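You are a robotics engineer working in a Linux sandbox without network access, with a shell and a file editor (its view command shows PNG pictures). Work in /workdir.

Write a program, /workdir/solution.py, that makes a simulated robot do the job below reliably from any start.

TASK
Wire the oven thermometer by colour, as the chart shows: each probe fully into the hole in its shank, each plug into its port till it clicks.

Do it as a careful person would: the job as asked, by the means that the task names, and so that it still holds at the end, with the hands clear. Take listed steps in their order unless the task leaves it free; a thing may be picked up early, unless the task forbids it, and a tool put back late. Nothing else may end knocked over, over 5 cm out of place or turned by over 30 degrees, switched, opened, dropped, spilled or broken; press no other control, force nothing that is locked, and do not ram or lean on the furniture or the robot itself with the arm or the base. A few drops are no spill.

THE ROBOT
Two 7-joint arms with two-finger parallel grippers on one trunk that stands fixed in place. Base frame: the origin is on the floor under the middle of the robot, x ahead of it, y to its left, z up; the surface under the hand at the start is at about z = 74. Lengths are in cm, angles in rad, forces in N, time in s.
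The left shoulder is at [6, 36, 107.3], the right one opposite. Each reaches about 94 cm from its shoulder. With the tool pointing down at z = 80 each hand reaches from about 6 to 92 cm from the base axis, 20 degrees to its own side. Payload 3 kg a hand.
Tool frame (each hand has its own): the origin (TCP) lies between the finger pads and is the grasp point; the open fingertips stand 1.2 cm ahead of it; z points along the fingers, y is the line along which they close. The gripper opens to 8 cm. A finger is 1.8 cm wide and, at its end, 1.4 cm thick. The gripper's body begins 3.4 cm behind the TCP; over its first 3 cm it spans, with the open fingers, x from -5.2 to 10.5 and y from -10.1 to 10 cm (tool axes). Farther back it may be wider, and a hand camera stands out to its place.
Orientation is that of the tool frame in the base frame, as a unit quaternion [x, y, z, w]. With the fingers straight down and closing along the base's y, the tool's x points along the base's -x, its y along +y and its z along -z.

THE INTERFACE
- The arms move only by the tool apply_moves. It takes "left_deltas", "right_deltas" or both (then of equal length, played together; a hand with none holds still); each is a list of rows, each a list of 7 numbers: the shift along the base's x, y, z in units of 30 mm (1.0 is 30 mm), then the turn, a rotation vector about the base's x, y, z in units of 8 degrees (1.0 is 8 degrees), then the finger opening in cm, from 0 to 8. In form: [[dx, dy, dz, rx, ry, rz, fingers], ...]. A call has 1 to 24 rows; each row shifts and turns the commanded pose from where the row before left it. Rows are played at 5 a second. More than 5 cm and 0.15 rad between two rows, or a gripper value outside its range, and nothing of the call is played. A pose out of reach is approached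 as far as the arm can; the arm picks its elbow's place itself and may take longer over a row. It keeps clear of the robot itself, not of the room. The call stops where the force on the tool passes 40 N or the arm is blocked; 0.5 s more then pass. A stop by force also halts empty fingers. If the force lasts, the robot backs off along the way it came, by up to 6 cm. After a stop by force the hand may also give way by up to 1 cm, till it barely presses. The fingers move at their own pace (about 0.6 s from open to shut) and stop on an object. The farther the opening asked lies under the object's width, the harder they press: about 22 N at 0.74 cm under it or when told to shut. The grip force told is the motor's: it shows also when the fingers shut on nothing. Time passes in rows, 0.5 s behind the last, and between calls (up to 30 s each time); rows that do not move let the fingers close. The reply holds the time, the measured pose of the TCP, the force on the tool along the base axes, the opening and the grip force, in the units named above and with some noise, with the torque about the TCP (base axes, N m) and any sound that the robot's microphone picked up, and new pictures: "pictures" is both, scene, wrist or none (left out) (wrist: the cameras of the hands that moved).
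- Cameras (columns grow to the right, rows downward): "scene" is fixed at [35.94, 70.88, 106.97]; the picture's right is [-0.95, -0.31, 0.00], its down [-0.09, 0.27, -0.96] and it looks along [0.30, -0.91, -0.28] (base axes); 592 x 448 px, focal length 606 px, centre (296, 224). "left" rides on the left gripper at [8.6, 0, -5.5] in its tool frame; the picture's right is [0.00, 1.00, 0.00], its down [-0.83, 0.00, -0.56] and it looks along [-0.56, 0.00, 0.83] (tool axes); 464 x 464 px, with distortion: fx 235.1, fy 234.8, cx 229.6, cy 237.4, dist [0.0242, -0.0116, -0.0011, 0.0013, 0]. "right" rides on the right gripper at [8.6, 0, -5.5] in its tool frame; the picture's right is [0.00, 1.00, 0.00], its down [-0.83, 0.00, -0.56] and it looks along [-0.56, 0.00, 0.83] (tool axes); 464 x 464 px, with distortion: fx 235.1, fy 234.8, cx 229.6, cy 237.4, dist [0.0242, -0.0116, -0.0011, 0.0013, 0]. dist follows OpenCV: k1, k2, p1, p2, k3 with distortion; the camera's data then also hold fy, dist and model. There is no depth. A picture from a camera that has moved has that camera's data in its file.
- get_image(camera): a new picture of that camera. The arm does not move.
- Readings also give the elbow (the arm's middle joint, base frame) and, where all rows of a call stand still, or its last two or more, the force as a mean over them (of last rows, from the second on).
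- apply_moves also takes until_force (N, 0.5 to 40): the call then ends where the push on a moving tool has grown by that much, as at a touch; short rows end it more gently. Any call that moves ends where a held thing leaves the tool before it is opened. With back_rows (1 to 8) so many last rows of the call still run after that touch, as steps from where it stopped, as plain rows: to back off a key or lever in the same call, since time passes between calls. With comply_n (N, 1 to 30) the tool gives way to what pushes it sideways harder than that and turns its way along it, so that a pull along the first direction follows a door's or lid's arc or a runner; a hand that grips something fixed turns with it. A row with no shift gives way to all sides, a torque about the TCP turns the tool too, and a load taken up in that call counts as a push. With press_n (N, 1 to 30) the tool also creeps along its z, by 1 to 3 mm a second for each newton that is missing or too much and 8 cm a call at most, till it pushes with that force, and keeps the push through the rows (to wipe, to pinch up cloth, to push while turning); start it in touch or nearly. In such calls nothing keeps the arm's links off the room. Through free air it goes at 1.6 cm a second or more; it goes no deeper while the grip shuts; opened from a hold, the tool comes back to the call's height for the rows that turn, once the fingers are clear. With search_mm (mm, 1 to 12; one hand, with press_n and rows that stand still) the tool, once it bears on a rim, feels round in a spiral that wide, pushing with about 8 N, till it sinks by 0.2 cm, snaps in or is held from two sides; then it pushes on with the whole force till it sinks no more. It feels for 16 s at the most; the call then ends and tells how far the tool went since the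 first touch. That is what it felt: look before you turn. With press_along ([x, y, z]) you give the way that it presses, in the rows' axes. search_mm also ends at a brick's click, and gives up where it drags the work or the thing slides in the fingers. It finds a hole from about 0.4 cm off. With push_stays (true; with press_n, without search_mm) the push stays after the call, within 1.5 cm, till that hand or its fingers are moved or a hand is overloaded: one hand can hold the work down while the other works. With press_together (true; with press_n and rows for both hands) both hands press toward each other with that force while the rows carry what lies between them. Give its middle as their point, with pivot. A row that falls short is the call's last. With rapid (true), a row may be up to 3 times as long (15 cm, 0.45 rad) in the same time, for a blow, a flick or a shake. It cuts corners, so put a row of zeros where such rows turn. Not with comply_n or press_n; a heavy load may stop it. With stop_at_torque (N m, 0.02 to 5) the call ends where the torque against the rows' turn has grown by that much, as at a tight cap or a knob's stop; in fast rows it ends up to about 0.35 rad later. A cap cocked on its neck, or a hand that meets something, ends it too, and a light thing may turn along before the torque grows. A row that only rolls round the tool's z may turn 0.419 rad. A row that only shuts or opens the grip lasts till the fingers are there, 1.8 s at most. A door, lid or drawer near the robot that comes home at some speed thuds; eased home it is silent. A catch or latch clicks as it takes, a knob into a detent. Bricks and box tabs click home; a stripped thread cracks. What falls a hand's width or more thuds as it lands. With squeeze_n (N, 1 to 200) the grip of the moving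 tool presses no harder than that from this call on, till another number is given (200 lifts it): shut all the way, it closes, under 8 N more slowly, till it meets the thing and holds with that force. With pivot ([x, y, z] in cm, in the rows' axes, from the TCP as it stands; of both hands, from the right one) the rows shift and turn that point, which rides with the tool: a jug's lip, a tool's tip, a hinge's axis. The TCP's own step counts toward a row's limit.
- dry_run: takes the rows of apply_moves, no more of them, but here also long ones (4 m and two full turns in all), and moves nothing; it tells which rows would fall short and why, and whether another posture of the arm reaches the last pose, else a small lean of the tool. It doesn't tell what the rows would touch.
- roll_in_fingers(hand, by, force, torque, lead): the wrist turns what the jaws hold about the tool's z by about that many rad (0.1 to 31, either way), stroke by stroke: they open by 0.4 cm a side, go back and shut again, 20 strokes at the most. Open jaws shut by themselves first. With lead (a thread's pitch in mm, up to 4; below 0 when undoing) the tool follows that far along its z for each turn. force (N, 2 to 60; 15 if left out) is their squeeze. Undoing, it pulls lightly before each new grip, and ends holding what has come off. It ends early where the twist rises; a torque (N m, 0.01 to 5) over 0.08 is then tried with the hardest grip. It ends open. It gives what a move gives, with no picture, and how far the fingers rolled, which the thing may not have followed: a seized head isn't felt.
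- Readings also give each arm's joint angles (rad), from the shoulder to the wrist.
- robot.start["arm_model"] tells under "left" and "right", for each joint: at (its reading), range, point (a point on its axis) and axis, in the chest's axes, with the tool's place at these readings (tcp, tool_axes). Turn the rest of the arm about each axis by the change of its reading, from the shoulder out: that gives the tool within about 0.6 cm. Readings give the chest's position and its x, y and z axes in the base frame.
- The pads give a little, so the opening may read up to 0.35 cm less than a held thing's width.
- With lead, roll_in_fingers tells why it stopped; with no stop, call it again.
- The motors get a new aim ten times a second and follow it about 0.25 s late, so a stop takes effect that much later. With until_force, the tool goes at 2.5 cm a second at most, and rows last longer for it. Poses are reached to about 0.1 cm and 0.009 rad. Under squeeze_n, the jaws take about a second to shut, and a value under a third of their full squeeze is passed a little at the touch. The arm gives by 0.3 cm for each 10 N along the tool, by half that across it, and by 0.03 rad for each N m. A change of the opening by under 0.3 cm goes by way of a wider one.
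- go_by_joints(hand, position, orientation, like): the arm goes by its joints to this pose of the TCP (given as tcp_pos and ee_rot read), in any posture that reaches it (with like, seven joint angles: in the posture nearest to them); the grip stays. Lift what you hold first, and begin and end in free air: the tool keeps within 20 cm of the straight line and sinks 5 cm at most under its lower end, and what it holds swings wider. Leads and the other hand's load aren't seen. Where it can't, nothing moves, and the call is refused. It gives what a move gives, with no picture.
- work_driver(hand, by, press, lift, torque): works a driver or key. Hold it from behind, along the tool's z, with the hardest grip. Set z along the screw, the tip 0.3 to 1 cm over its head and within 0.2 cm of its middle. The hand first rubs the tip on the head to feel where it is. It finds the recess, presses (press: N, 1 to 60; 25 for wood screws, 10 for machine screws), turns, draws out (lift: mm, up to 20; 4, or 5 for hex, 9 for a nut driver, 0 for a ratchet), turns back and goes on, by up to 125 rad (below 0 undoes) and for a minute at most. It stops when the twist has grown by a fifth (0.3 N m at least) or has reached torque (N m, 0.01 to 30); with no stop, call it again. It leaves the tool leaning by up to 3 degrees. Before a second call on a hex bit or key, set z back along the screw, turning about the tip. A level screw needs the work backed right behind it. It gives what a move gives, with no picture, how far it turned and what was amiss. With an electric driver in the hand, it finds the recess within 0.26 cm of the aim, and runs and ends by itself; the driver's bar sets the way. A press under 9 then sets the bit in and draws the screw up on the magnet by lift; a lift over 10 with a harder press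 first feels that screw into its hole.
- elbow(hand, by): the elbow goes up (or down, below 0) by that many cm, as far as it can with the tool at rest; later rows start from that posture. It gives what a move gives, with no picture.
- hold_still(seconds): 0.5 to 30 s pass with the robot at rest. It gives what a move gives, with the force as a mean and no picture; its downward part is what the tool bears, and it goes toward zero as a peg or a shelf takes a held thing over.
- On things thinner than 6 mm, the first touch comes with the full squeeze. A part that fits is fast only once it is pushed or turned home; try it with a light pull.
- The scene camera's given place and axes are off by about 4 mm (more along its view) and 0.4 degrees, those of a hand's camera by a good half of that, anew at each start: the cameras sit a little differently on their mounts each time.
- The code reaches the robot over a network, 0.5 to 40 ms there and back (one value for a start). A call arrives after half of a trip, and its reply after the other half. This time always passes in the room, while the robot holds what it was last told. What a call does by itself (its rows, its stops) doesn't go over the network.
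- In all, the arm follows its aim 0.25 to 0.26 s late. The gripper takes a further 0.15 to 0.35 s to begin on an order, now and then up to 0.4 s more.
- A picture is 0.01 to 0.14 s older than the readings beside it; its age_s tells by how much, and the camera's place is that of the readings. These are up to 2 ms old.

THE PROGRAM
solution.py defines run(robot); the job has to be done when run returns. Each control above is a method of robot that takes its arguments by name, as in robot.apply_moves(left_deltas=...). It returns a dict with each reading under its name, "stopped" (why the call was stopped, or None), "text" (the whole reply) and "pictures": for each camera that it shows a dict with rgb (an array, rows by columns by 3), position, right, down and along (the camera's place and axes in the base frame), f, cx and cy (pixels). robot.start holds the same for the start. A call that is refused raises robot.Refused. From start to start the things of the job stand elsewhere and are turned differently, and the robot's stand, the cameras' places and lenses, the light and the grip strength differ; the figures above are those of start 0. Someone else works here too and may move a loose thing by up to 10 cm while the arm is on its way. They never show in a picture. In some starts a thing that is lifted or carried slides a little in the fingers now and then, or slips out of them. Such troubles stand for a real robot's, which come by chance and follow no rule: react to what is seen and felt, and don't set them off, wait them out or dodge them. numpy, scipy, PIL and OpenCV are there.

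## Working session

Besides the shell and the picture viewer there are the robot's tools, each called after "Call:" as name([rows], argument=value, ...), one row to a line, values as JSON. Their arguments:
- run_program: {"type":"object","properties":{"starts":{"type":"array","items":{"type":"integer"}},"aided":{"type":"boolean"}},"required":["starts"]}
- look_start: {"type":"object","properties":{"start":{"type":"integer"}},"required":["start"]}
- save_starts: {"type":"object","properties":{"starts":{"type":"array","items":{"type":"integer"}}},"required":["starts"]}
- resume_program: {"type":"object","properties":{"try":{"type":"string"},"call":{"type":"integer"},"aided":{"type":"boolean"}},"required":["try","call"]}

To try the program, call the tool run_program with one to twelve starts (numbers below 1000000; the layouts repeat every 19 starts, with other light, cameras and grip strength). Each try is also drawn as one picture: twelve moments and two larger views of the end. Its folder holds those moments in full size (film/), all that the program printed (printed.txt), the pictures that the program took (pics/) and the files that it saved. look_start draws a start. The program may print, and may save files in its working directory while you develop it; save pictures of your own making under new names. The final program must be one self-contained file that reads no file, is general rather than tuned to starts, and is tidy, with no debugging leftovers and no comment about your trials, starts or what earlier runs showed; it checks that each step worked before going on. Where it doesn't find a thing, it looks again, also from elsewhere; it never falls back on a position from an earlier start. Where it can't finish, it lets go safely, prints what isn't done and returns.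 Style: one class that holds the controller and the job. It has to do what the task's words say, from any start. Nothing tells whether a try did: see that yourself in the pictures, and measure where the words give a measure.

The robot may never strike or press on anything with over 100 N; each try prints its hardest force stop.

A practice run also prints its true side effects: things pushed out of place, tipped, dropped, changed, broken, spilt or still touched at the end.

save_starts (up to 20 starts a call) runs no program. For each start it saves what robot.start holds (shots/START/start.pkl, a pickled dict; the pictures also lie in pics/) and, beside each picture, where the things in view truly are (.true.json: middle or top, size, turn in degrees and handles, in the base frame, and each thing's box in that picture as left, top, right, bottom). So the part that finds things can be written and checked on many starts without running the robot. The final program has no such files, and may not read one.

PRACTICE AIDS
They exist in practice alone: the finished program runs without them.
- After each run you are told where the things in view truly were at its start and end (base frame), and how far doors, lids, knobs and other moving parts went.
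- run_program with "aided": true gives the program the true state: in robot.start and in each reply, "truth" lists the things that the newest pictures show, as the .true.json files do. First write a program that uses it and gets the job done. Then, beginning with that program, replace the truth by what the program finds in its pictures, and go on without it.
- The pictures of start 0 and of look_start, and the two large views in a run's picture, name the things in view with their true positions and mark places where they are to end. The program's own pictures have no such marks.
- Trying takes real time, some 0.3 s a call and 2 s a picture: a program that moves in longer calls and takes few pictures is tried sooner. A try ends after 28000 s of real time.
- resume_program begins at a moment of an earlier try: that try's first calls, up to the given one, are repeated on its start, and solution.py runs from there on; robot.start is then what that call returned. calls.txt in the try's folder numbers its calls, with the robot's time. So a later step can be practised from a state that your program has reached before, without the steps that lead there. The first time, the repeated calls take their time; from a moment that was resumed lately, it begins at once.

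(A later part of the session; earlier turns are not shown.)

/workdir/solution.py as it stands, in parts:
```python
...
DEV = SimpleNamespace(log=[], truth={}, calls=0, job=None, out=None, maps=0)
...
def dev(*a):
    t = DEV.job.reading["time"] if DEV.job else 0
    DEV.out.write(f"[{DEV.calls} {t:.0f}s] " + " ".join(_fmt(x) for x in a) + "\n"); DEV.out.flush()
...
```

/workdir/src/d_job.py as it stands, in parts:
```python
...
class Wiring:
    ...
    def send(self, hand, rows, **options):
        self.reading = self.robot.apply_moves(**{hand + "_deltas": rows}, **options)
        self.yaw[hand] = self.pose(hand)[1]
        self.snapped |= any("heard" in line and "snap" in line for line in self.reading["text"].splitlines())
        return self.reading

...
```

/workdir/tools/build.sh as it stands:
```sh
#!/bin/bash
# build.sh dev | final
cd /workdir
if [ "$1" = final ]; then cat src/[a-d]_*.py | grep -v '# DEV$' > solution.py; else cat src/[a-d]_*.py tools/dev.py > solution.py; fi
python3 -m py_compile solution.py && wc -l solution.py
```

View /workdir/view/a.png

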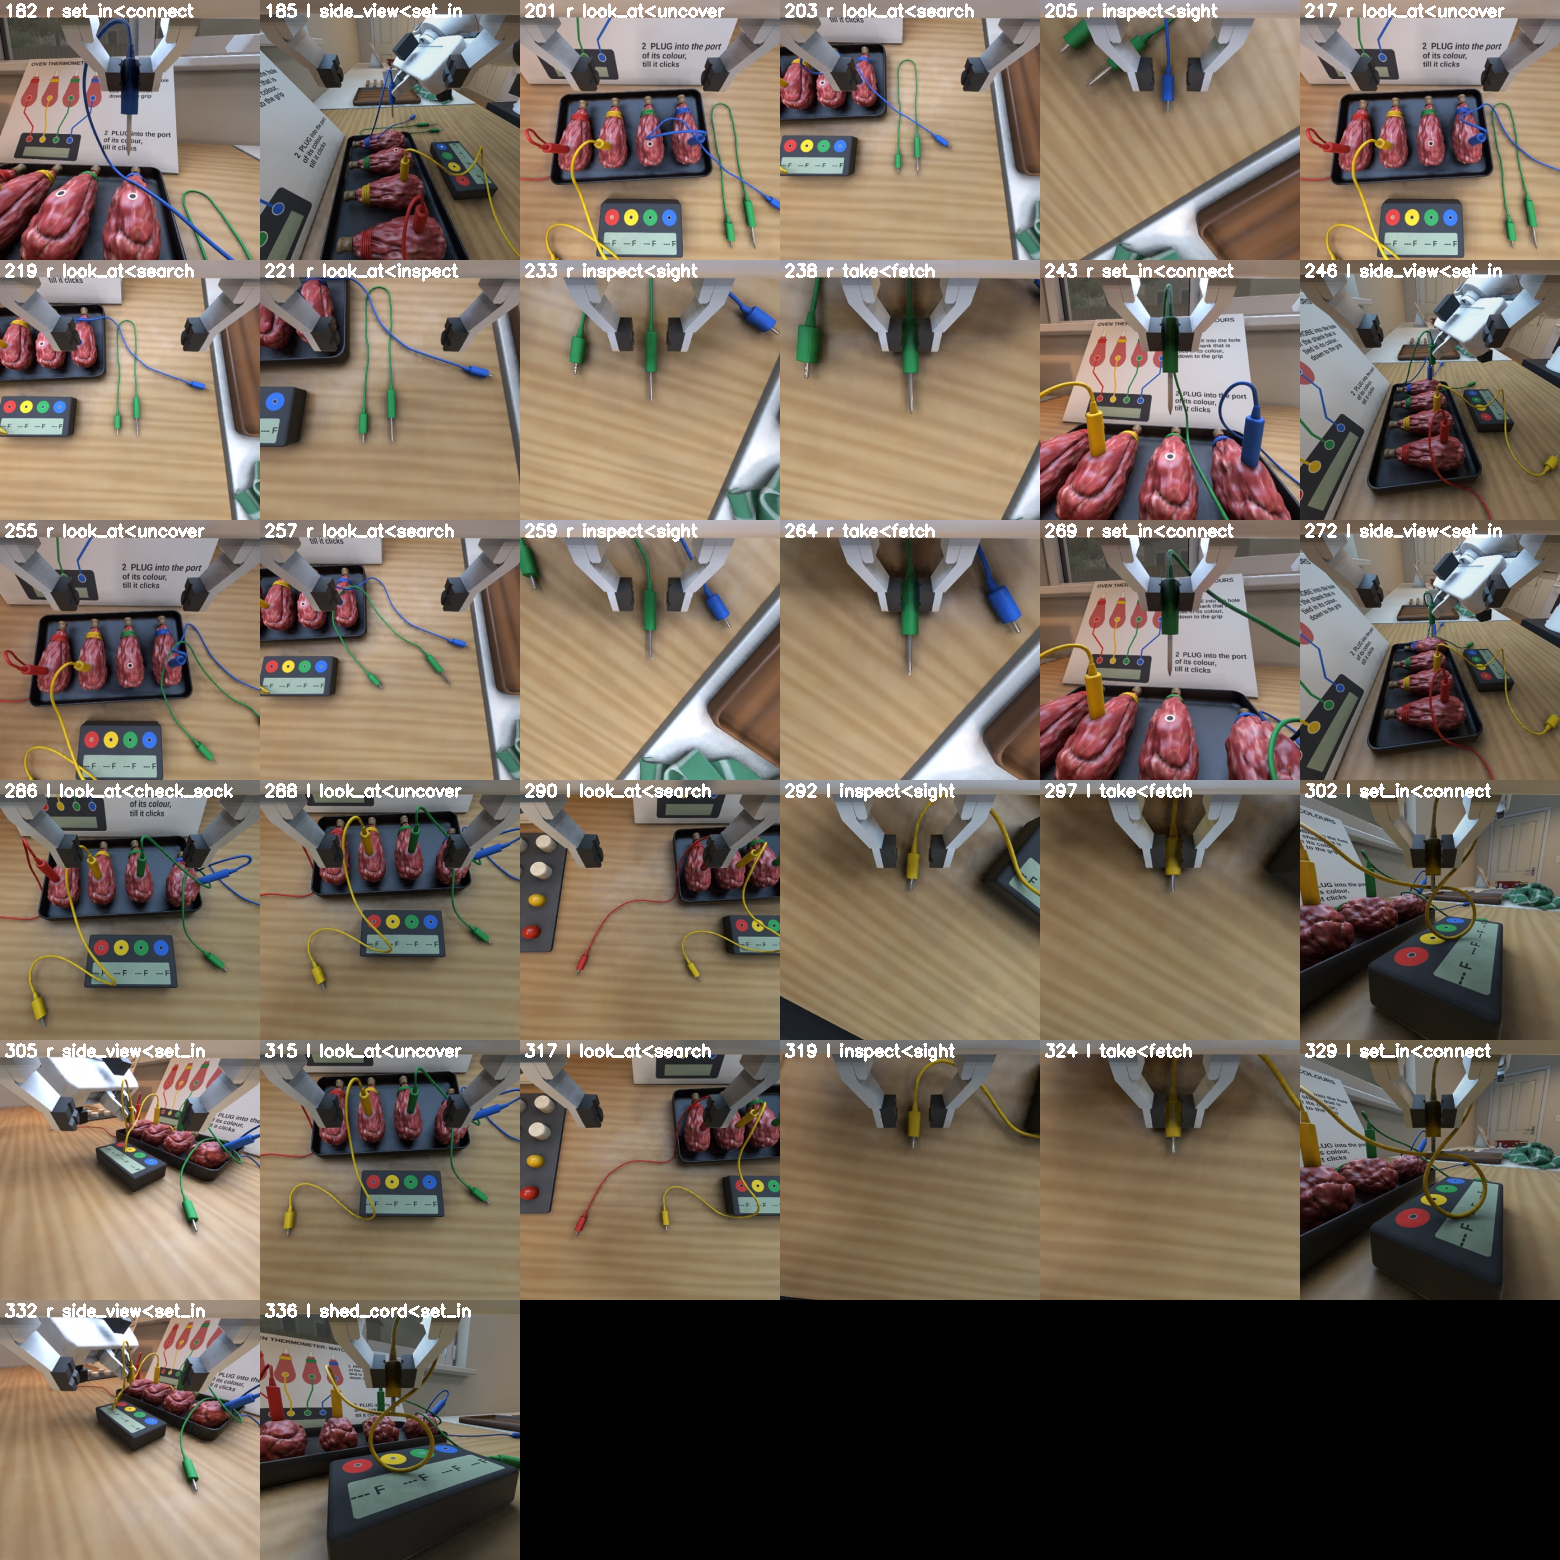

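```bash
cd /workdir && tools/build.sh final && grep -c "DEV\|dev(" solution.py; awk 'length>120' solution.py | wc -l; python3 -m pyflakes solution.py 2>&1 | head; grep -n "truth\|open(\|pickle" solution.py; mkdir -p /tmp/w/src_043 && cp src/* /tmp/w/src_043/ && cp solution.py /tmp/w/final_043.py; md5sum solution.py; sed -n '/def enter/,/def press_home/p;/def set_in/,/def ease_off/p' solution.py
```

```text
1567 solution.py
0
0
python3.13: No module named pyflakes
da9904abb571288f5cdf245b02e262ea  solution.py
    def enter(self, hand, held):
        """Lowers the tip into its socket; tells whether it is in. Only a plug feels round if it meets the rim: the long
        needle of a probe would turn in the fingers."""
        probe = held.kind == "probe"
        self.push(hand, self.tip_offset(hand, held)[2] + 1.4, 6 if probe else 3, 0.15)
        depth = -self.tip_offset(hand, held)[2]
        if depth > (0.9 if probe else 0.36):
            return True
        if not probe and depth > -0.2:
            self.rest(hand, 5, press_n=13, press_along=[0, 0, -1], search_mm=3)
            return self.snapped or 0.55 < -self.tip_offset(hand, held)[2] < METAL["plug"] + 0.5
        return False

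    def press_home(self, hand, held):
    def set_in(self, hand, held):
        """Carries the held peg to its socket and presses it in; tells whether it is in. After a miss it aims a little
        ahead or behind, where the cameras are least sure."""
        self.draw_out(hand, held)
        self.snapped, self.gate = False, None
        colour, kind = held.colour, held.kind
        nudges = {"probe": [0, 0.06, 0.2, -0.2, 0.12], "plug": [0, 0.15, -0.15]}[kind]
        way, placed = self.way_in(hand, held), False
        while nudges:
            yaw = self.approach(hand, held, *way)
            if yaw is None:
                break
            own, aside = self.look(hand), self.side_view(hand, held)
            held = self.refit_held(hand, own, aside, held)
            yaw, own = self.shed_cord(hand, held, yaw, own) if held else (None, own)
            if yaw is None:
                break
            seen = (self.recheck_socket(own, colour, kind, 0.7, 0.045)
                    or aside is not None and self.recheck_socket(aside, colour, kind, 0.6, 0.2)
                    or self.recheck_socket(own, colour, kind, 0.5, 0.2))
            nudged = changed(held, shoulder=held.shoulder - nudges[0] * heading(yaw) @ self.axes(hand))
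            if not (seen or placed):
                self.back_out(hand)
                way, placed = self.way_in(hand, held), True
                if not self.check_sockets(hand, [(colour, kind)]):
                    break
            elif self.aim(hand, nudged, yaw) and self.enter(hand, nudged) and self.press_home(hand, nudged):
                return True
            else:
                self.shift(hand, UP * (self.HOVER - self.tip_offset(hand, held)[2]), step=1.0)
                way, placed, nudges = way[:1], False, nudges[1:]
        self.back_out(hand)
        return False

    def ease_off(self, hand):
```

Call:
run_program(starts=[262,263,264,265,267,269,270,271,272,273,274,275], aided=false)

```text
start 262: the program ran to its end; ended at 599 s after 347 calls; force stops 0; side effects: none; picture: runs/043_start262/film.png
truly, at the start (base frame, cm): red probe lead middle [58.1, 36.6, 74.2]; red plug middle [45.9, 44.7, 74.6], turned 64.0 degrees; red probe middle [45.5, 40.4, 74.6], turned 64.0 degrees; yellow probe lead middle [52.4, 15.7, 75.4]; yellow plug middle [40.8, 23.8, 74.6], turned 63.0 degrees; yellow probe middle [40.4, 19.5, 74.6], turned 63.0 degrees; green probe lead middle [53.7, -15.3, 74.3]; green plug middle [41.9, -6.4, 74.6], turned 62.0 degrees; green probe middle [41.4, -10.7, 74.6], turned 62.0 degrees; blue probe lead middle [54.8, -12.6, 74.3]; blue plug middle [41.3, -18.7, 74.6], turned 122.0 degrees; blue probe middle [44.9, -21.2, 74.6], turned 118.0 degrees; blue-tied lamb shank middle [70.0, 1.6, 77.2], turned 0.0 degrees; oven thermometer middle [53.9, 10.6, 75.6], turned -95.0 degrees; green-tied lamb shank middle [70.0, 8.4, 77.2], turned 0.0 degrees; red-tied lamb shank middle [70.0, 22.0, 77.2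], turned 0.0 degrees
truly, at the end (base frame, cm): red probe lead middle [64.0, 24.1, 80.3]; red plug middle [56.0, 15.0, 78.3], turned -63.0 degrees; red probe middle [66.8, 21.8, 80.6], turned 100.0 degrees; yellow probe lead middle [65.0, 14.5, 79.9]; yellow plug middle [55.7, 12.0, 78.3], turned -61.0 degrees; yellow probe middle [66.9, 15.0, 80.6], turned 113.0 degrees; green probe lead middle [64.3, 7.7, 80.8]; green plug middle [55.4, 8.9, 78.3], turned 63.0 degrees; green probe middle [67.0, 8.1, 80.6], turned 99.0 degrees; blue probe lead middle [64.3, -1.1, 79.9]; blue plug middle [55.1, 5.8, 78.3], turned -29.0 degrees; blue probe middle [66.9, 1.5, 80.6], turned 69.0 degrees; red tomato half middle [53.5, 55.3, 75.7], turned 90.0 degrees; yellow tomato half middle [60.1, 55.3, 75.7], turned 90.0 degrees; goat cheese round middle [66.8, 55.3, 75.7], turned -120.0 degrees; red tomato half middle [60.1, 62.1, 75.7], turned 90.0 degrees
Done: all four probes and plugs are in.

start 263: the program ran to its end; ended at 790 s after 461 calls; force stops 0; side effects: none; picture: runs/043_start263/film.png
truly, at the start (base frame, cm): red probe lead middle [80.1, 36.5, 74.2]; red plug middle [66.5, 30.9, 74.6], turned 120.0 degrees; red probe middle [69.9, 28.3, 74.6], turned 118.0 degrees; yellow probe lead middle [63.0, 23.0, 74.2]; yellow plug middle [48.6, 20.1, 74.6], turned 109.0 degrees; yellow probe middle [51.4, 16.8, 74.6], turned 109.0 degrees; green probe lead middle [69.0, -23.5, 74.3]; green plug middle [58.6, -13.0, 74.6], turned 52.0 degrees; green probe middle [57.4, -17.1, 74.6], turned 52.0 degrees; blue probe lead middle [73.6, -25.4, 74.3]; blue plug middle [59.2, -28.7, 74.6], turned 111.0 degrees; blue probe middle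 [62.0, -31.9, 74.6], turned 110.0 degrees; red-tied lamb shank middle [75.4, 10.0, 77.2], turned -3.0 degrees; yellow-tied lamb shank middle [75.1, 3.2, 77.2], turned -3.0 degrees; oven thermometer middle [58.5, 0.8, 75.6], turned -88.0 degrees; blue-tied lamb shank middle [74.4, -10.4, 77.2], turned -3.0 degrees
truly, at the end (base frame, cm): red probe lead middle [70.4, 11.9, 80.1]; red plug middle [60.1, 5.4, 78.3], turned -33.0 degrees; red probe middle [72.3, 10.1, 80.6], turned 83.0 degrees; yellow probe lead middle [68.6, 7.7, 82.2]; yellow plug middle [60.2, 2.3, 78.3], turned -58.0 degrees; yellow probe middle [71.9, 3.3, 80.6], turned 109.0 degrees; green probe lead middle [65.9, -6.0, 80.3]; green plug middle [60.3, -0.8, 78.3], turned 68.0 degrees; green probe middle [71.5, -3.5, 80.6], turned 82.0 degrees; blue probe lead middle [65.2, -9.8, 80.3]; blue plug middle [60.5, -3.8, 78.3], turned 153.0 degrees; blue probe middle [71.3, -10.3, 80.6], turned 84.0 degrees; goat cheese round middle [71.8, 45.3, 75.7], turned -120.0 degrees; green tea towel middle [43.8, -54.1, 76.0], its own corners [[44.5, -39.9, 74.1], [36.2, -53.7, 74.1], [53.4, -62.7, 74.1], [47.0, -46.0, 74.3]], 23% lying open; slate board middle [68.5, 48.7, 74.3], turned -90.0 degrees; serving tray middle [70.5, -52.5, 75.2], turned -90.0 degrees
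Done: all four probes and plugs are in.

start 264: the program ran to its end; ended at 614 s after 349 calls; force stops 0; side effects: none; picture: runs/043_start264/film.png
truly, at the start (base frame, cm): red probe lead middle [84.1, 33.5, 74.2]; red plug middle [69.7, 34.7, 74.6], turned 86.0 degrees; red probe middle [71.0, 30.5, 74.6], turned 86.0 degrees; yellow probe lead middle [61.3, 23.9, 74.2]; yellow plug middle [48.7, 28.6, 74.6], turned 57.0 degrees; yellow probe middle [47.9, 24.4, 74.6], turned 56.0 degrees; green probe lead middle [68.3, -11.0, 74.2]; green plug middle [53.9, -8.0, 74.6], turned 86.0 degrees; green probe middle [55.2, -12.1, 74.6], turned 86.0 degrees; blue probe lead middle [60.4, -21.3, 74.2]; blue plug middle [45.8, -18.8, 74.6], turned 87.0 degrees; blue probe middle [47.3, -22.9, 74.6], turned 87.0 degrees; blue-tied lamb shank middle [74.0, -3.4, 77.2], turned -1.0 degrees; oven thermometer middle [57.3, 7.3, 75.6], turned -92.0 degrees; red-tied lamb shank middle [74.2, 17.0, 77.2], turned -1.0 degrees; green-tied lamb shank middle [74.1, 3.4, 77.2], turned -1.0 degrees
truly, at the end (base frame, cm): red probe lead middle [70.3, 18.4, 80.8]; red plug middle [59.1, 12.0, 78.3], turned -60.0 degrees; red probe middle [71.0, 17.0, 80.6], turned 87.0 degrees; yellow probe lead middle [66.4, 15.6, 80.0]; yellow plug middle [59.0, 8.9, 78.3], turned 9.0 degrees; yellow probe middle [71.1, 10.1, 80.6], turned 112.0 degrees; green probe lead middle [68.8, -1.6, 82.0]; green plug middle [58.9, 5.7, 78.3], turned 69.0 degrees; green probe middle [71.1, 3.3, 80.6], turned 94.0 degrees; blue probe lead middle [67.0, -4.2, 79.8]; blue plug middle [58.9, 2.7, 78.3], turned -32.0 degrees; blue probe middle [70.9, -3.5, 80.6],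 turned 67.0 degrees; red tomato half middle [58.5, 50.3, 75.7], turned 90.0 degrees; yellow tomato half middle [65.1, 50.3, 75.7], turned 90.0 degrees; goat cheese round middle [71.8, 50.3, 75.7], turned -120.0 degrees; slate board middle [68.5, 53.7, 74.3], turned -90.0 degrees
Done: all four probes and plugs are in.

start 265: the program ran to its end; ended at 590 s after 337 calls; force stops 0; side effects: none; picture: runs/043_start265/film.png
truly, at the start (base frame, cm): red probe lead middle [81.2, 33.4, 74.2]; red plug middle [66.6, 31.6, 74.6], turned 105.0 degrees; red probe middle [69.1, 28.1, 74.6], turned 105.0 degrees; yellow probe lead middle [60.0, 16.8, 74.2]; yellow plug middle [45.7, 15.9, 74.6], turned 93.0 degrees; yellow probe middle [47.5, 12.0, 74.6], turned 93.0 degrees; green probe lead middle [59.1, -26.9, 74.3]; green plug middle [49.2, -15.9, 74.6], turned 52.0 degrees; green probe middle [48.0, -20.1, 74.6], turned 55.0 degrees; blue probe lead middle [63.5, -31.8, 74.3]; blue plug middle [49.7, -26.8, 74.6], turned 70.0 degrees; blue probe middle [50.4, -31.0, 74.6], turned 78.0 degrees; blue-tied lamb shank middle [72.8, -10.7, 77.2], turned -1.0 degrees; red-tied lamb shank middle [73.0, 9.7, 77.2], turned -1.0 degrees; green-tied lamb shank middle [72.9, -3.9, 77.2], turned -1.0 degrees; red tomato half middle [58.5, 45.3, 75.7], turned 90.0 degrees
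truly, at the end (base frame, cm): red probe lead middle [67.8, 8.3, 80.6]; red plug middle [59.0, 1.7, 78.3], turned -63.0 degrees; red probe middle [69.8, 9.6, 80.6], turned 84.0 degrees; yellow probe lead middle [66.9, 1.9, 80.7]; yellow plug middle [58.2, -1.2, 78.3], turned -146.0 degrees; yellow probe middle [69.7, 2.7, 80.6], turned 112.0 degrees; green probe lead middle [66.4, -8.3, 84.0]; green plug middle [57.4, -4.3, 78.3], turned 153.0 degrees; green probe middle [69.8, -4.0, 80.6], turned 92.0 degrees; blue probe lead middle [65.7, -12.2, 80.5]; blue plug middle [56.6, -7.3, 78.3], turned -29.0 degrees; blue probe middle [69.7, -10.7, 80.6], turned 67.0 degrees; red tomato half middle [58.5, 45.3, 75.7], turned 90.0 degrees; green tea towel middle [43.8, -54.1, 76.0], its own corners [[44.5, -39.9, 74.1], [36.2, -53.8, 74.1], [53.3, -62.8, 74.1], [47.0, -46.0, 74.3]], 23% lying open; yellow tomato half middle [65.1, 45.3, 75.7], turned 90.0 degrees; yellow tomato half middle [58.5, 52.1, 75.7], turned 90.0 degrees
Done: all four probes and plugs are in.

start 267: the program ran to its end; ended at 572 s after 329 calls; force stops 0; side effects: none; picture: runs/043_start267/film.png
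truly, at the start (base frame, cm): red probe lead middle [75.6, 34.0, 74.2]; red plug middle [61.8, 39.2, 74.6], turned 77.0 degrees; red probe middle [62.4, 34.9, 74.6], turned 77.0 degrees; yellow probe lead middle [78.1, 24.6, 74.2]; yellow plug middle [64.7, 29.7, 74.6], turned 68.0 degrees; yellow probe middle [64.6, 25.4, 74.6], turned 67.0 degrees; green probe lead middle [62.6, 2.4, 75.5]; green plug middle [51.7, -6.2, 74.6], turned 129.0 degrees; green probe middle [55.5, -8.3, 74.6], turned 129.0 degrees; blue probe lead middle [76.3, -16.8, 74.2]; blue plug middle [62.0, -20.3, 74.6], turned 111.0 degrees; blue probe middle [64.9, -23.5, 74.6], turned 111.0 degrees; blue-tied lamb shank middle [78.7, -3.6, 77.2], turned -1.0 degrees; red tomato half middle [63.5, 50.3, 75.7], turned 90.0 degrees; yellow tomato half middle [70.1, 50.3, 75.7], turned 90.0 degrees; yellow tomato half middle [63.5, 57.1, 75.7], turned 90.0 degrees
truly, at the end (base frame, cm): red probe lead middle [73.6, 19.8, 80.3]; red plug middle [64.0, 12.3, 78.3], turned -154.0 degrees; red probe middle [75.9, 16.9, 80.6], turned 92.0 degrees; yellow probe lead middle [72.7, 10.5, 84.3]; yellow plug middle [64.3, 9.2, 78.3], turned -96.0 degrees; yellow probe middle [75.9, 10.1, 80.6], turned 111.0 degrees; green probe lead middle [68.4, 8.0, 82.2]; green plug middle [64.6, 6.1, 78.4], turned 152.0 degrees; green probe middle [75.7, 3.2, 80.6], turned 94.0 degrees; blue probe lead middle [73.6, -5.7, 80.3]; blue plug middle [64.9, 3.0, 78.3], turned 146.0 degrees; blue probe middle [75.6, -3.5, 80.6], turned 62.0 degrees; red tomato half middle [63.5, 50.3, 75.7], turned 90.0 degrees; yellow tomato half middle [70.1, 50.3, 75.7], turned 90.0 degrees; green tea towel middle [48.8, -49.1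, 76.0], its own corners [[49.5, -34.9, 74.1], [41.2, -48.7, 74.1], [58.4, -57.7, 74.1], [52.0, -41.0, 74.3]], 23% lying open; slate board middle [73.5, 53.7, 74.3], turned -90.0 degrees
Not done: the green plug is in, but may not be fully home.

start 269: the program ran to its end; ended at 538 s after 310 calls; force stops 0; side effects: none; picture: runs/043_start269/film.png
truly, at the start (base frame, cm): red probe lead middle [68.5, 28.4, 74.3]; red plug middle [55.9, 36.1, 74.6], turned 66.0 degrees; red probe middle [55.9, 31.6, 74.6], turned 70.0 degrees; yellow probe lead middle [59.4, 24.2, 74.3]; yellow plug middle [44.9, 21.9, 74.6], turned 105.0 degrees; yellow probe middle [47.5, 18.5, 74.6], turned 106.0 degrees; green probe lead middle [64.2, -4.0, 77.5]; green plug middle [52.1, -10.5, 74.6], turned 126.0 degrees; green probe middle [55.7, -12.8, 74.6], turned 126.0 degrees; blue probe lead middle [58.7, -22.9, 74.2]; blue plug middle [44.4, -26.5, 74.6], turned 111.0 degrees; blue probe middle [47.3, -29.6, 74.6], turned 111.0 degrees; blue-tied lamb shank middle [73.7, -10.5, 77.2], turned -5.0 degrees; red tomato half middle [58.5, 45.3, 75.7], turned 90.0 degrees; oven thermometer middle [58.1, 1.0, 75.6], turned -85.0 degrees; green tea towel middle [43.8, -54.1, 76.0], its own corners [[44.5, -39.9, 74.1], [36.2, -53.7, 74.1], [53.4, -62.7, 74.1], [47.0, -46.0, 74.3]], 23% lying open
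truly, at the end (base frame, cm): red probe lead middle [65.4, 7.5, 82.2]; red plug middle [59.3, 5.7, 78.3], turned -155.0 degrees; red probe middle [72.2, 10.0, 80.6], turned 85.0 degrees; yellow probe lead middle [67.2, 7.2, 80.0]; yellow plug middle [59.6, 2.6, 78.3], turned 119.0 degrees; yellow probe middle [71.7, 3.1, 80.6], turned -73.0 degrees; green probe lead middle [68.8, 1.4, 81.0]; green plug middle [59.9, -0.4, 78.3], turned 155.0 degrees; green probe middle [71.2, -3.6, 80.6], turned 91.0 degrees; blue probe lead middle [68.6, -12.4, 80.0]; blue plug middle [60.2, -3.6, 78.3], turned 58.0 degrees; blue probe middle [70.6, -10.3, 80.6], turned 63.0 degrees; red tomato half middle [58.5, 45.3, 75.7], turned 90.0 degrees; yellow tomato half middle [65.1, 45.3, 75.7], turned 90.0 degrees; goat cheese round middle [71.8, 45.3, 75.7], turned -120.0 degrees; slate board middle [68.5, 48.7, 74.3], turned -90.0 degrees
Done: all four probes and plugs are in.

start 270: the program ran to its end; ended at 586 s after 330 calls; force stops 0; side effects: none; picture: runs/043_start270/film.png
truly, at the start (base frame, cm): red probe lead middle [73.7, 31.7, 74.2]; red plug middle [59.1, 32.3, 74.6], turned 92.0 degrees; red probe middle [61.0, 28.4, 74.6], turned 108.0 degrees; yellow probe lead middle [64.8, 23.6, 74.2]; yellow plug middle [51.0, 18.6, 74.6], turned 118.0 degrees; yellow probe middle [54.2, 15.7, 74.6], turned 118.0 degrees; green probe lead middle [55.2, -20.2, 74.2]; green plug middle [43.2, -11.8, 74.6], turned 63.0 degrees; green probe middle [42.7, -16.1, 74.6], turned 62.0 degrees; blue probe lead middle [55.4, -35.1, 74.2]; blue plug middle [42.5, -27.9, 74.6], turned 68.0 degrees; blue probe middle [42.5, -32.2, 74.6], turned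 68.0 degrees; red-tied lamb shank middle [69.3, 11.3, 77.2], turned 0.0 degrees; blue-tied lamb shank middle [69.3, -9.1, 77.2], turned 0.0 degrees; oven thermometer middle [54.6, -1.6, 75.6], turned -90.0 degrees; red tomato half middle [53.5, 45.3, 75.7], turned 90.0 degrees
truly, at the end (base frame, cm): red probe lead middle [64.7, 11.9, 80.3]; red plug middle [56.3, 3.1, 78.3], turned -38.0 degrees; red probe middle [66.1, 11.3, 80.6], turned 85.0 degrees; yellow probe lead middle [65.1, 8.5, 82.9]; yellow plug middle [56.3, 0.0, 78.3], turned -59.0 degrees; yellow probe middle [66.2, 4.4, 80.6], turned 112.0 degrees; green probe lead middle [64.3, -8.0, 84.3]; green plug middle [56.4, -3.1, 78.3], turned 59.0 degrees; green probe middle [66.2, -2.3, 80.6], turned 95.0 degrees; blue probe lead middle [65.5, -11.9, 80.0]; blue plug middle [56.4, -6.2, 78.3], turned -26.0 degrees; blue probe middle [66.2, -9.2, 80.6], turned 70.0 degrees; red tomato half middle [53.5, 45.3, 75.7], turned 90.0 degrees; yellow tomato half middle [60.1, 45.3, 75.7], turned 90.0 degrees; goat cheese round middle [66.8, 45.3, 75.7], turned -120.0 degrees; slate board middle [63.5, 48.7, 74.3], turned -90.0 degrees
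Done: all four probes and plugs are in.

start 271: the program ran to its end; ended at 580 s after 326 calls; force stops 0; side effects: none; picture: runs/043_start271/film.png
truly, at the start (base frame, cm): red probe lead middle [69.0, 34.5, 74.2]; red plug middle [54.4, 32.4, 74.6], turned 122.0 degrees; red probe middle [57.8, 29.8, 74.6], turned 122.0 degrees; yellow probe lead middle [61.5, 19.3, 74.2]; yellow plug middle [48.8, 24.4, 74.6], turned 59.0 degrees; yellow probe middle [48.1, 20.2, 74.6], turned 59.0 degrees; green probe lead middle [64.7, -19.2, 74.3]; green plug middle [50.2, -16.1, 74.6], turned 89.0 degrees; green probe middle [51.8, -20.2, 74.6], turned 89.0 degrees; blue probe lead middle [63.6, -20.9, 74.3]; blue plug middle [50.6, -27.0, 74.6], turned 109.0 degrees; blue probe middle [53.5, -29.6, 74.6], turned 123.0 degrees; blue-tied lamb shank middle [69.7, -8.4, 77.2], turned 1.0 degrees; red-tied lamb shank middle [69.4, 12.0, 77.2], turned 1.0 degrees; green-tied lamb shank middle [69.6, -1.6, 77.2], turned 1.0 degrees; yellow-tied lamb shank middle [69.5, 5.2, 77.2], turned 1.0 degrees
truly, at the end (base frame, cm): red probe lead middle [64.9, 12.6, 80.1]; red plug middle [55.8, 4.2, 78.3], turned 23.0 degrees; red probe middle [66.0, 11.7, 80.6], turned 92.0 degrees; yellow probe lead middle [63.2, 6.4, 84.8]; yellow plug middle [56.0, 1.1, 78.3], turned -143.0 degrees; yellow probe middle [66.4, 5.1, 80.6], turned 116.0 degrees; green probe lead middle [66.1, -8.2, 81.8]; green plug middle [56.2, -2.0, 78.3], turned 53.0 degrees; green probe middle [66.4, -1.7, 80.6], turned 6.0 degrees; blue probe lead middle [66.3, -10.8, 80.6]; blue plug middle [56.4, -5.0, 78.3], turned 151.0 degrees; blue probe middle [66.6, -8.5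, 80.6], turned 81.0 degrees; yellow tomato half middle [60.1, 45.3, 75.7], turned 90.0 degrees; goat cheese round middle [66.8, 45.3, 75.7], turned -120.0 degrees; slate board middle [63.5, 48.7, 74.3], turned -90.0 degrees; green tea towel middle [38.8, -54.1, 76.0], its own corners [[39.5, -39.9, 74.1], [31.2, -53.8, 74.1], [48.3, -62.8, 74.1], [42.0, -46.0, 74.3]], 23% lying open
Done: all four probes and plugs are in.

start 272: the program ran to its end; ended at 590 s after 337 calls; force stops 0; side effects: none; picture: runs/043_start272/film.png
truly, at the start (base frame, cm): red probe lead middle [67.9, 28.3, 74.2]; red plug middle [53.2, 26.0, 74.6], turned 120.0 degrees; red probe middle [56.6, 23.2, 74.6], turned 120.0 degrees; yellow probe lead middle [64.3, 9.2, 74.2]; yellow plug middle [51.6, 9.8, 74.6], turned 68.0 degrees; yellow probe middle [51.6, 5.5, 74.6], turned 68.0 degrees; green probe lead middle [65.2, -27.9, 74.4]; green plug middle [51.9, -22.7, 74.6], turned 71.0 degrees; green probe middle [52.1, -27.0, 74.6], turned 71.0 degrees; blue probe lead middle [75.2, -29.3, 74.2]; blue plug middle [61.1, -27.4, 74.6], turned 122.0 degrees; blue probe middle [64.6, -30.0, 74.6], turned 122.0 degrees; oven thermometer middle [63.1, -4.3, 75.6], turned -91.0 degrees; red-tied lamb shank middle [80.0, 4.9, 77.2], turned -2.0 degrees; red tomato half middle [63.5, 40.3, 75.7], turned 90.0 degrees; yellow-tied lamb shank middle [79.8, -1.9, 77.2], turned -2.0 degrees
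truly, at the end (base frame, cm): red probe lead middle [71.9, -0.4, 81.8]; red plug middle [65.0, 0.4, 78.3], turned -144.0 degrees; red probe middle [76.9, 4.8, 80.6], turned 99.0 degrees; yellow probe lead middle [72.3, 3.8, 80.1]; yellow plug middle [64.9, -2.7, 78.3], turned 29.0 degrees; yellow probe middle [76.7, -2.0, 80.6], turned 109.0 degrees; green probe lead middle [73.9, -11.9, 80.7]; green plug middle [64.9, -5.8, 78.3], turned 62.0 degrees; green probe middle [76.5, -8.6, 80.6], turned -58.0 degrees; blue probe lead middle [72.2, -17.6, 80.5]; blue plug middle [64.8, -8.9, 78.3], turned 152.0 degrees; blue probe middle [76.3, -15.6, 80.6], turned 69.0 degrees; red tomato half middle [63.5, 40.3, 75.7], turned 90.0 degrees; green tea towel middle [48.8, -59.1, 76.0], its own corners [[49.5, -44.9, 74.1], [41.2, -58.7, 74.1], [58.4, -67.7, 74.1], [52.0, -51.0, 74.3]], 23% lying open; yellow tomato half middle [70.1, 40.3, 75.7], turned 90.0 degrees; goat cheese round middle [76.8, 40.3, 75.7], turned -120.0 degrees
Done: all four probes and plugs are in.

start 273: the program ran to its end; ended at 778 s after 445 calls; force stops 0; side effects: none; picture: runs/043_start273/film.png
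truly, at the start (base frame, cm): red probe lead middle [61.9, 24.0, 74.2]; red plug middle [47.0, 23.2, 74.6], turned 114.0 degrees; red probe middle [50.1, 20.2, 74.6], turned 114.0 degrees; yellow probe lead middle [59.6, 5.7, 74.2]; yellow plug middle [48.3, 5.8, 74.6], turned 61.0 degrees; yellow probe middle [47.7, 1.6, 74.6], turned 61.0 degrees; green probe lead middle [66.2, -28.0, 74.2]; green plug middle [51.6, -26.4, 74.6], turned 91.0 degrees; green probe middle [53.2, -30.4, 74.6], turned 91.0 degrees; blue probe lead middle [72.2, -37.3, 74.2]; blue plug middle [57.5, -38.3, 74.6], turned 101.0 degrees; blue probe middle [59.8, -41.9, 74.6], turned 101.0 degrees; red-tied lamb shank middle [68.6, 1.4, 77.2], turned 3.0 degrees; yellow-tied lamb shank middle [68.9, -5.4, 77.2], turned 3.0 degrees; blue-tied lamb shank middle [69.7, -19.0, 77.2], turned 3.0 degrees; goat cheese round middle [66.8, 35.3, 75.7], turned -120.0 degrees
truly, at the end (base frame, cm): red probe lead middle [63.4, 3.0, 80.2]; red plug middle [54.3, -6.2, 78.3], turned -153.0 degrees; red probe middle [65.5, 1.2, 80.6], turned 105.0 degrees; yellow probe lead middle [59.0, -2.2, 80.1]; yellow plug middle [54.3, -9.3, 78.3], turned 27.0 degrees; yellow probe middle [65.8, -5.6, 80.6], turned 116.0 degrees; green probe lead middle [64.3, -16.9, 83.1]; green plug middle [54.2, -12.4, 78.3], turned 62.0 degrees; green probe middle [66.1, -12.4, 80.6], turned 95.0 degrees; blue probe lead middle [65.2, -19.6, 81.1]; blue plug middle [54.1, -15.5, 78.3], turned 154.0 degrees; blue probe middle [66.5, -19.2, 80.6], turned 85.0 degrees; red tomato half middle [53.5, 35.3, 75.7], turned 90.0 degrees; yellow tomato half middle [60.1, 35.3, 75.7], turned 90.0 degrees; goat cheese round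 middle [66.8, 35.3, 75.7], turned -120.0 degrees; yellow tomato half middle [53.5, 42.1, 75.7], turned 90.0 degrees
Done: all four probes and plugs are in.

start 274: the program ran to its end; ended at 578 s after 319 calls; force stops 0; side effects: none; picture: runs/043_start274/film.png
truly, at the start (base frame, cm): red probe lead middle [59.7, 35.0, 74.2]; red plug middle [44.9, 33.8, 74.6], turned 116.0 degrees; red probe middle [48.1, 30.9, 74.6], turned 116.0 degrees; yellow probe lead middle [61.7, 22.7, 74.2]; yellow plug middle [47.0, 22.5, 74.6], turned 98.0 degrees; yellow probe middle [49.1, 18.8, 74.6], turned 98.0 degrees; green probe lead middle [57.0, -14.0, 74.2]; green plug middle [43.9, -7.4, 74.6], turned 88.0 degrees; green probe middle [45.4, -11.4, 74.6], turned 88.0 degrees; blue probe lead middle [57.4, -29.8, 74.2]; blue plug middle [44.6, -22.4, 74.6], turned 67.0 degrees; blue probe middle [44.5, -26.7, 74.6], turned 67.0 degrees; red-tied lamb shank middle [67.6, 10.8, 77.2], turned 1.0 degrees; yellow-tied lamb shank middle [67.8, 4.0, 77.2], turned 1.0 degrees; yellow tomato half middle [60.1, 45.3, 75.7], turned 90.0 degrees; goat cheese round middle [66.8, 45.3, 75.7], turned -120.0 degrees
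truly, at the end (base frame, cm): red probe lead middle [63.6, 13.6, 80.1]; red plug middle [53.7, 7.4, 78.3], turned -151.0 degrees; red probe middle [64.5, 10.7, 80.6], turned 103.0 degrees; yellow probe lead middle [62.4, 5.4, 81.6]; yellow plug middle [53.8, 4.3, 78.3], turned -127.0 degrees; yellow probe middle [64.6, 4.0, 80.6], turned 114.0 degrees; green probe lead middle [62.2, -7.8, 83.6]; green plug middle [53.9, 1.2, 78.3], turned 68.0 degrees; green probe middle [64.7, -2.9, 80.6], turned 95.0 degrees; blue probe lead middle [63.2, -10.9, 80.3]; blue plug middle [53.9, -1.9, 78.4], turned 63.0 degrees; blue probe middle [64.8, -9.8, 80.6], turned 63.0 degrees; red tomato half middle [53.5, 45.3, 75.7], turned 90.0 degrees; yellow tomato half middle [60.1, 45.3, 75.7], turned 90.0 degrees; yellow tomato half middle [53.5, 52.1, 75.7], turned 90.0 degrees; goat cheese round middle [66.8, 45.3, 75.7], turned -120.0 degrees
Done: all four probes and plugs are in.

start 275: the program ran to its end; ended at 608 s after 345 calls; force stops 0; side effects: none; picture: runs/043_start275/film.png
truly, at the start (base frame, cm): red probe lead middle [76.8, 25.2, 74.2]; red plug middle [62.0, 25.5, 74.6], turned 96.0 degrees; red probe middle [64.1, 21.6, 74.6], turned 96.0 degrees; yellow probe lead middle [66.6, 13.4, 74.2]; yellow plug middle [53.7, 17.1, 74.6], turned 61.0 degrees; yellow probe middle [53.2, 12.9, 74.6], turned 61.0 degrees; green probe lead middle [59.4, -18.5, 74.3]; green plug middle [46.9, -14.0, 74.6], turned 120.0 degrees; green probe middle [50.3, -16.7, 74.6], turned 120.0 degrees; blue probe lead middle [60.9, -37.6, 74.2]; blue plug middle [48.8, -29.9, 74.6], turned 55.0 degrees; blue probe middle [47.8, -34.1, 74.6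], turned 55.0 degrees; blue-tied lamb shank middle [69.2, -13.9, 77.2], turned 1.0 degrees; oven thermometer middle [53.0, -3.3, 75.6], turned -87.0 degrees; green-tied lamb shank middle [69.1, -7.1, 77.2], turned 1.0 degrees; red-tied lamb shank middle [68.8, 6.5, 77.2], turned 1.0 degrees
truly, at the end (base frame, cm): red probe lead middle [64.4, 6.6, 81.4]; red plug middle [54.4, 1.4, 78.3], turned -62.0 degrees; red probe middle [65.6, 6.3, 80.6], turned 86.0 degrees; yellow probe lead middle [60.9, 4.1, 79.7]; yellow plug middle [54.6, -1.7, 78.3], turned -63.0 degrees; yellow probe middle [65.7, -0.5, 80.6], turned 113.0 degrees; green probe lead middle [62.9, -11.5, 81.6]; green plug middle [54.8, -4.8, 78.3], turned 148.0 degrees; green probe middle [65.9, -7.2, 80.6], turned 95.0 degrees; blue probe lead middle [64.9, -15.1, 80.1]; blue plug middle [54.9, -7.9, 78.3], turned -23.0 degrees; blue probe middle [66.1, -13.9, 80.6], turned 73.0 degrees; yellow tomato half middle [60.1, 40.3, 75.7], turned 90.0 degrees; goat cheese round middle [66.8, 40.3, 75.7], turned -120.0 degrees; slate board middle [63.5, 43.7, 74.3], turned -90.0 degrees; blue-tied lamb shank middle [69.2, -13.8, 77.2], turned 1.0 degrees
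Done: all four probes and plugs are in.
```

```bash
cd /workdir; ls runs/043_start267 runs/043_start267/film; cat runs/043_start267/printed.txt; sed -n 268,312p runs/043_start267/calls.txt | tr '\n' ';' | sed 's/apply_moves/am/g'; echo; ls runs/043_start267/pics | tail -30 | tr '\n' ' '
```

```text
runs/043_start267:
calls.txt
film
film.png
pics
printed.txt
solution.py

runs/043_start267/film:
00_0s.png
01_28s.png
02_56s.png
03_86s.png
04_110s.png
05_145s.png
06_180s.png
07_223s.png
08_281s.png
09_374s.png
10_465s.png
11_572s.png
Not done: the green plug is in, but may not be fully home.
268 474.8 s am;269 479.1 s am;270 479.9 s am;271 480.1 s dry_run;272 481.8 s am;273 483.7 s am;274 485.0 s am;275 485.7 s am;276 486.6 s am;277 486.7 s dry_run;278 491.2 s am;279 491.9 s am;280 491.9 s dry_run;281 494.8 s am;282 495.6 s am;283 498.5 s am;284 500.6 s am;285 501.4 s am;286 502.1 s am;287 502.8 s am;288 504.0 s am;289 508.7 s am;290 510.3 s am;291 512.2 s am;292 513.9 s am;293 514.8 s am;294 515.5 s am;295 516.4 s am;296 517.1 s am;297 518.0 s am;298 518.8 s am;299 520.9 s am;300 522.6 s am;301 526.9 s am;302 527.6 s am;303 531.0 s am;304 531.7 s am;305 532.0 s dry_run;306 533.7 s am;307 535.6 s am;308 536.9 s am;309 537.6 s am;310 538.6 s am;311 538.6 s dry_run;312 543.3 s am;
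289_left.json 289_left.png 292_right.json 292_right.png 306_right.json 306_right.png 308_right.json 308_right.png 310_right.json 310_right.png 312_right.json 312_right.png 317_right.json 317_right.png 322_right.json 322_right.png 325_left.json 325_left.png 346_right.json 346_right.png 348_right.json 348_right.png 353_right.json 353_right.png 357_right.json 357_right.png 361_left.json 361_left.png 373_right.json 373_right.png 
```

View /workdir/runs/043_start267/film.png

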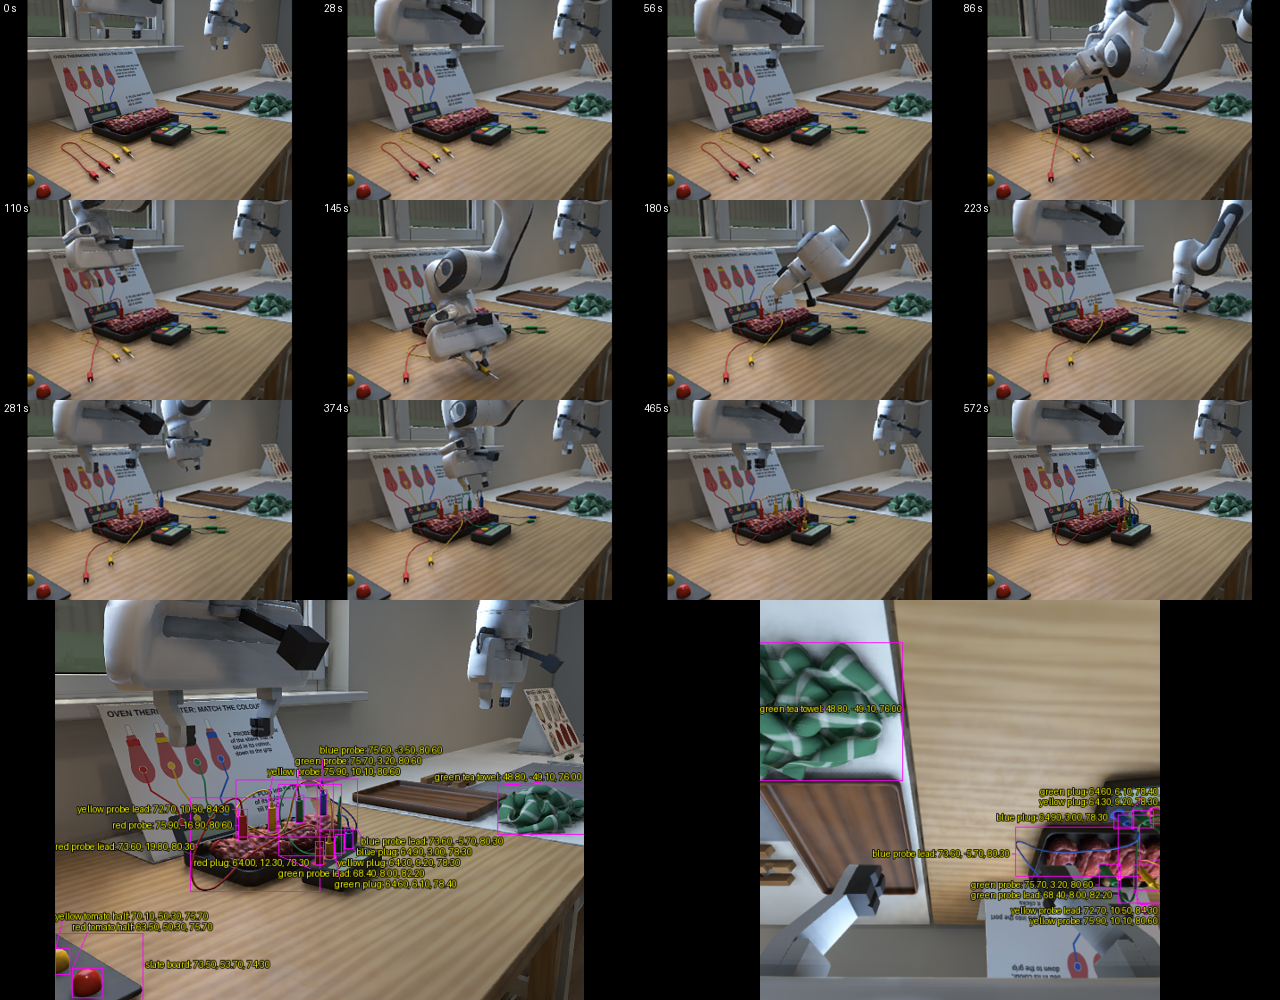

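```bash
cd /workdir && cat > solution.py <<'EOF'
def run(robot):
    print([line for line in robot.start["text"].splitlines() if "heard" in line or "right_tcp" in line or "stop" in line])
EOF
```

```text
(no output)
```

Call:
resume_program(try="043_start267", call=292)

```text
start 267: the program ran to its end; ended at 514 s after 0 calls; force stops 0; side effects: green plug is still touched; picture: runs/044_start267/film.png
truly, at the start (base frame, cm): red probe lead middle [75.6, 34.0, 74.2]; red plug middle [61.8, 39.2, 74.6], turned 77.0 degrees; red probe middle [62.4, 34.9, 74.6], turned 77.0 degrees; yellow probe lead middle [78.1, 24.6, 74.2]; yellow plug middle [64.7, 29.7, 74.6], turned 68.0 degrees; yellow probe middle [64.6, 25.4, 74.6], turned 67.0 degrees; green probe lead middle [62.6, 2.4, 75.5]; green plug middle [51.7, -6.2, 74.6], turned 129.0 degrees; green probe middle [55.5, -8.3, 74.6], turned 129.0 degrees; blue probe lead middle [76.3, -16.8, 74.2]; blue plug middle [62.0, -20.3, 74.6], turned 111.0 degrees; blue probe middle [64.9, -23.5, 74.6], turned 111.0 degrees; blue-tied lamb shank middle [78.7, -3.6, 77.2], turned -1.0 degrees; red tomato half middle [63.5, 50.3, 75.7], turned 90.0 degrees; yellow tomato half middle [70.1, 50.3, 75.7], turned 90.0 degrees; yellow tomato half middle [63.5, 57.1, 75.7], turned 90.0 degrees
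truly, at the end (base frame, cm): red probe lead middle [73.6, 19.8, 80.3]; red plug middle [64.0, 12.3, 78.3], turned -154.0 degrees; red probe middle [75.9, 16.9, 80.6], turned 92.0 degrees; yellow probe lead middle [72.7, 10.5, 84.3]; yellow plug middle [64.3, 9.2, 78.3], turned -96.0 degrees; yellow probe middle [75.9, 10.1, 80.6], turned 111.0 degrees; green probe lead middle [68.4, 7.8, 82.3]; green plug middle [64.6, 6.0, 78.4], turned 152.0 degrees; green probe middle [75.7, 3.2, 80.6], turned 94.0 degrees; blue probe lead middle [76.9, -10.5, 77.7]; blue plug middle [62.1, -20.0, 74.6], turned 122.0 degrees; blue probe middle [75.6, -3.5, 80.6], turned 62.0 degrees; oven thermometer middle [62.8, 7.5, 75.6], turned -84.0 degrees; green-tied lamb shank middle [78.8, 3.2, 77.2], turned -1.0 degrees; yellow-tied lamb shank middle [79.0, 10.0, 77.2], turned -3.0 degrees; roasting tin middle [78.6, 6.6, 75.4], turned -91.0 degrees
['right_tcp_pos: [64.16, 5.16, 79.15]', 'heard: snap']
```

```bash
cd /workdir && cp /tmp/w/final_043.py solution.py && md5sum solution.py
```

```text
da9904abb571288f5cdf245b02e262ea  solution.py
```

```bash
cd /workdir && cmp solution.py /tmp/w/final_043.py && echo "final in place"
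```

```text
final in place
```

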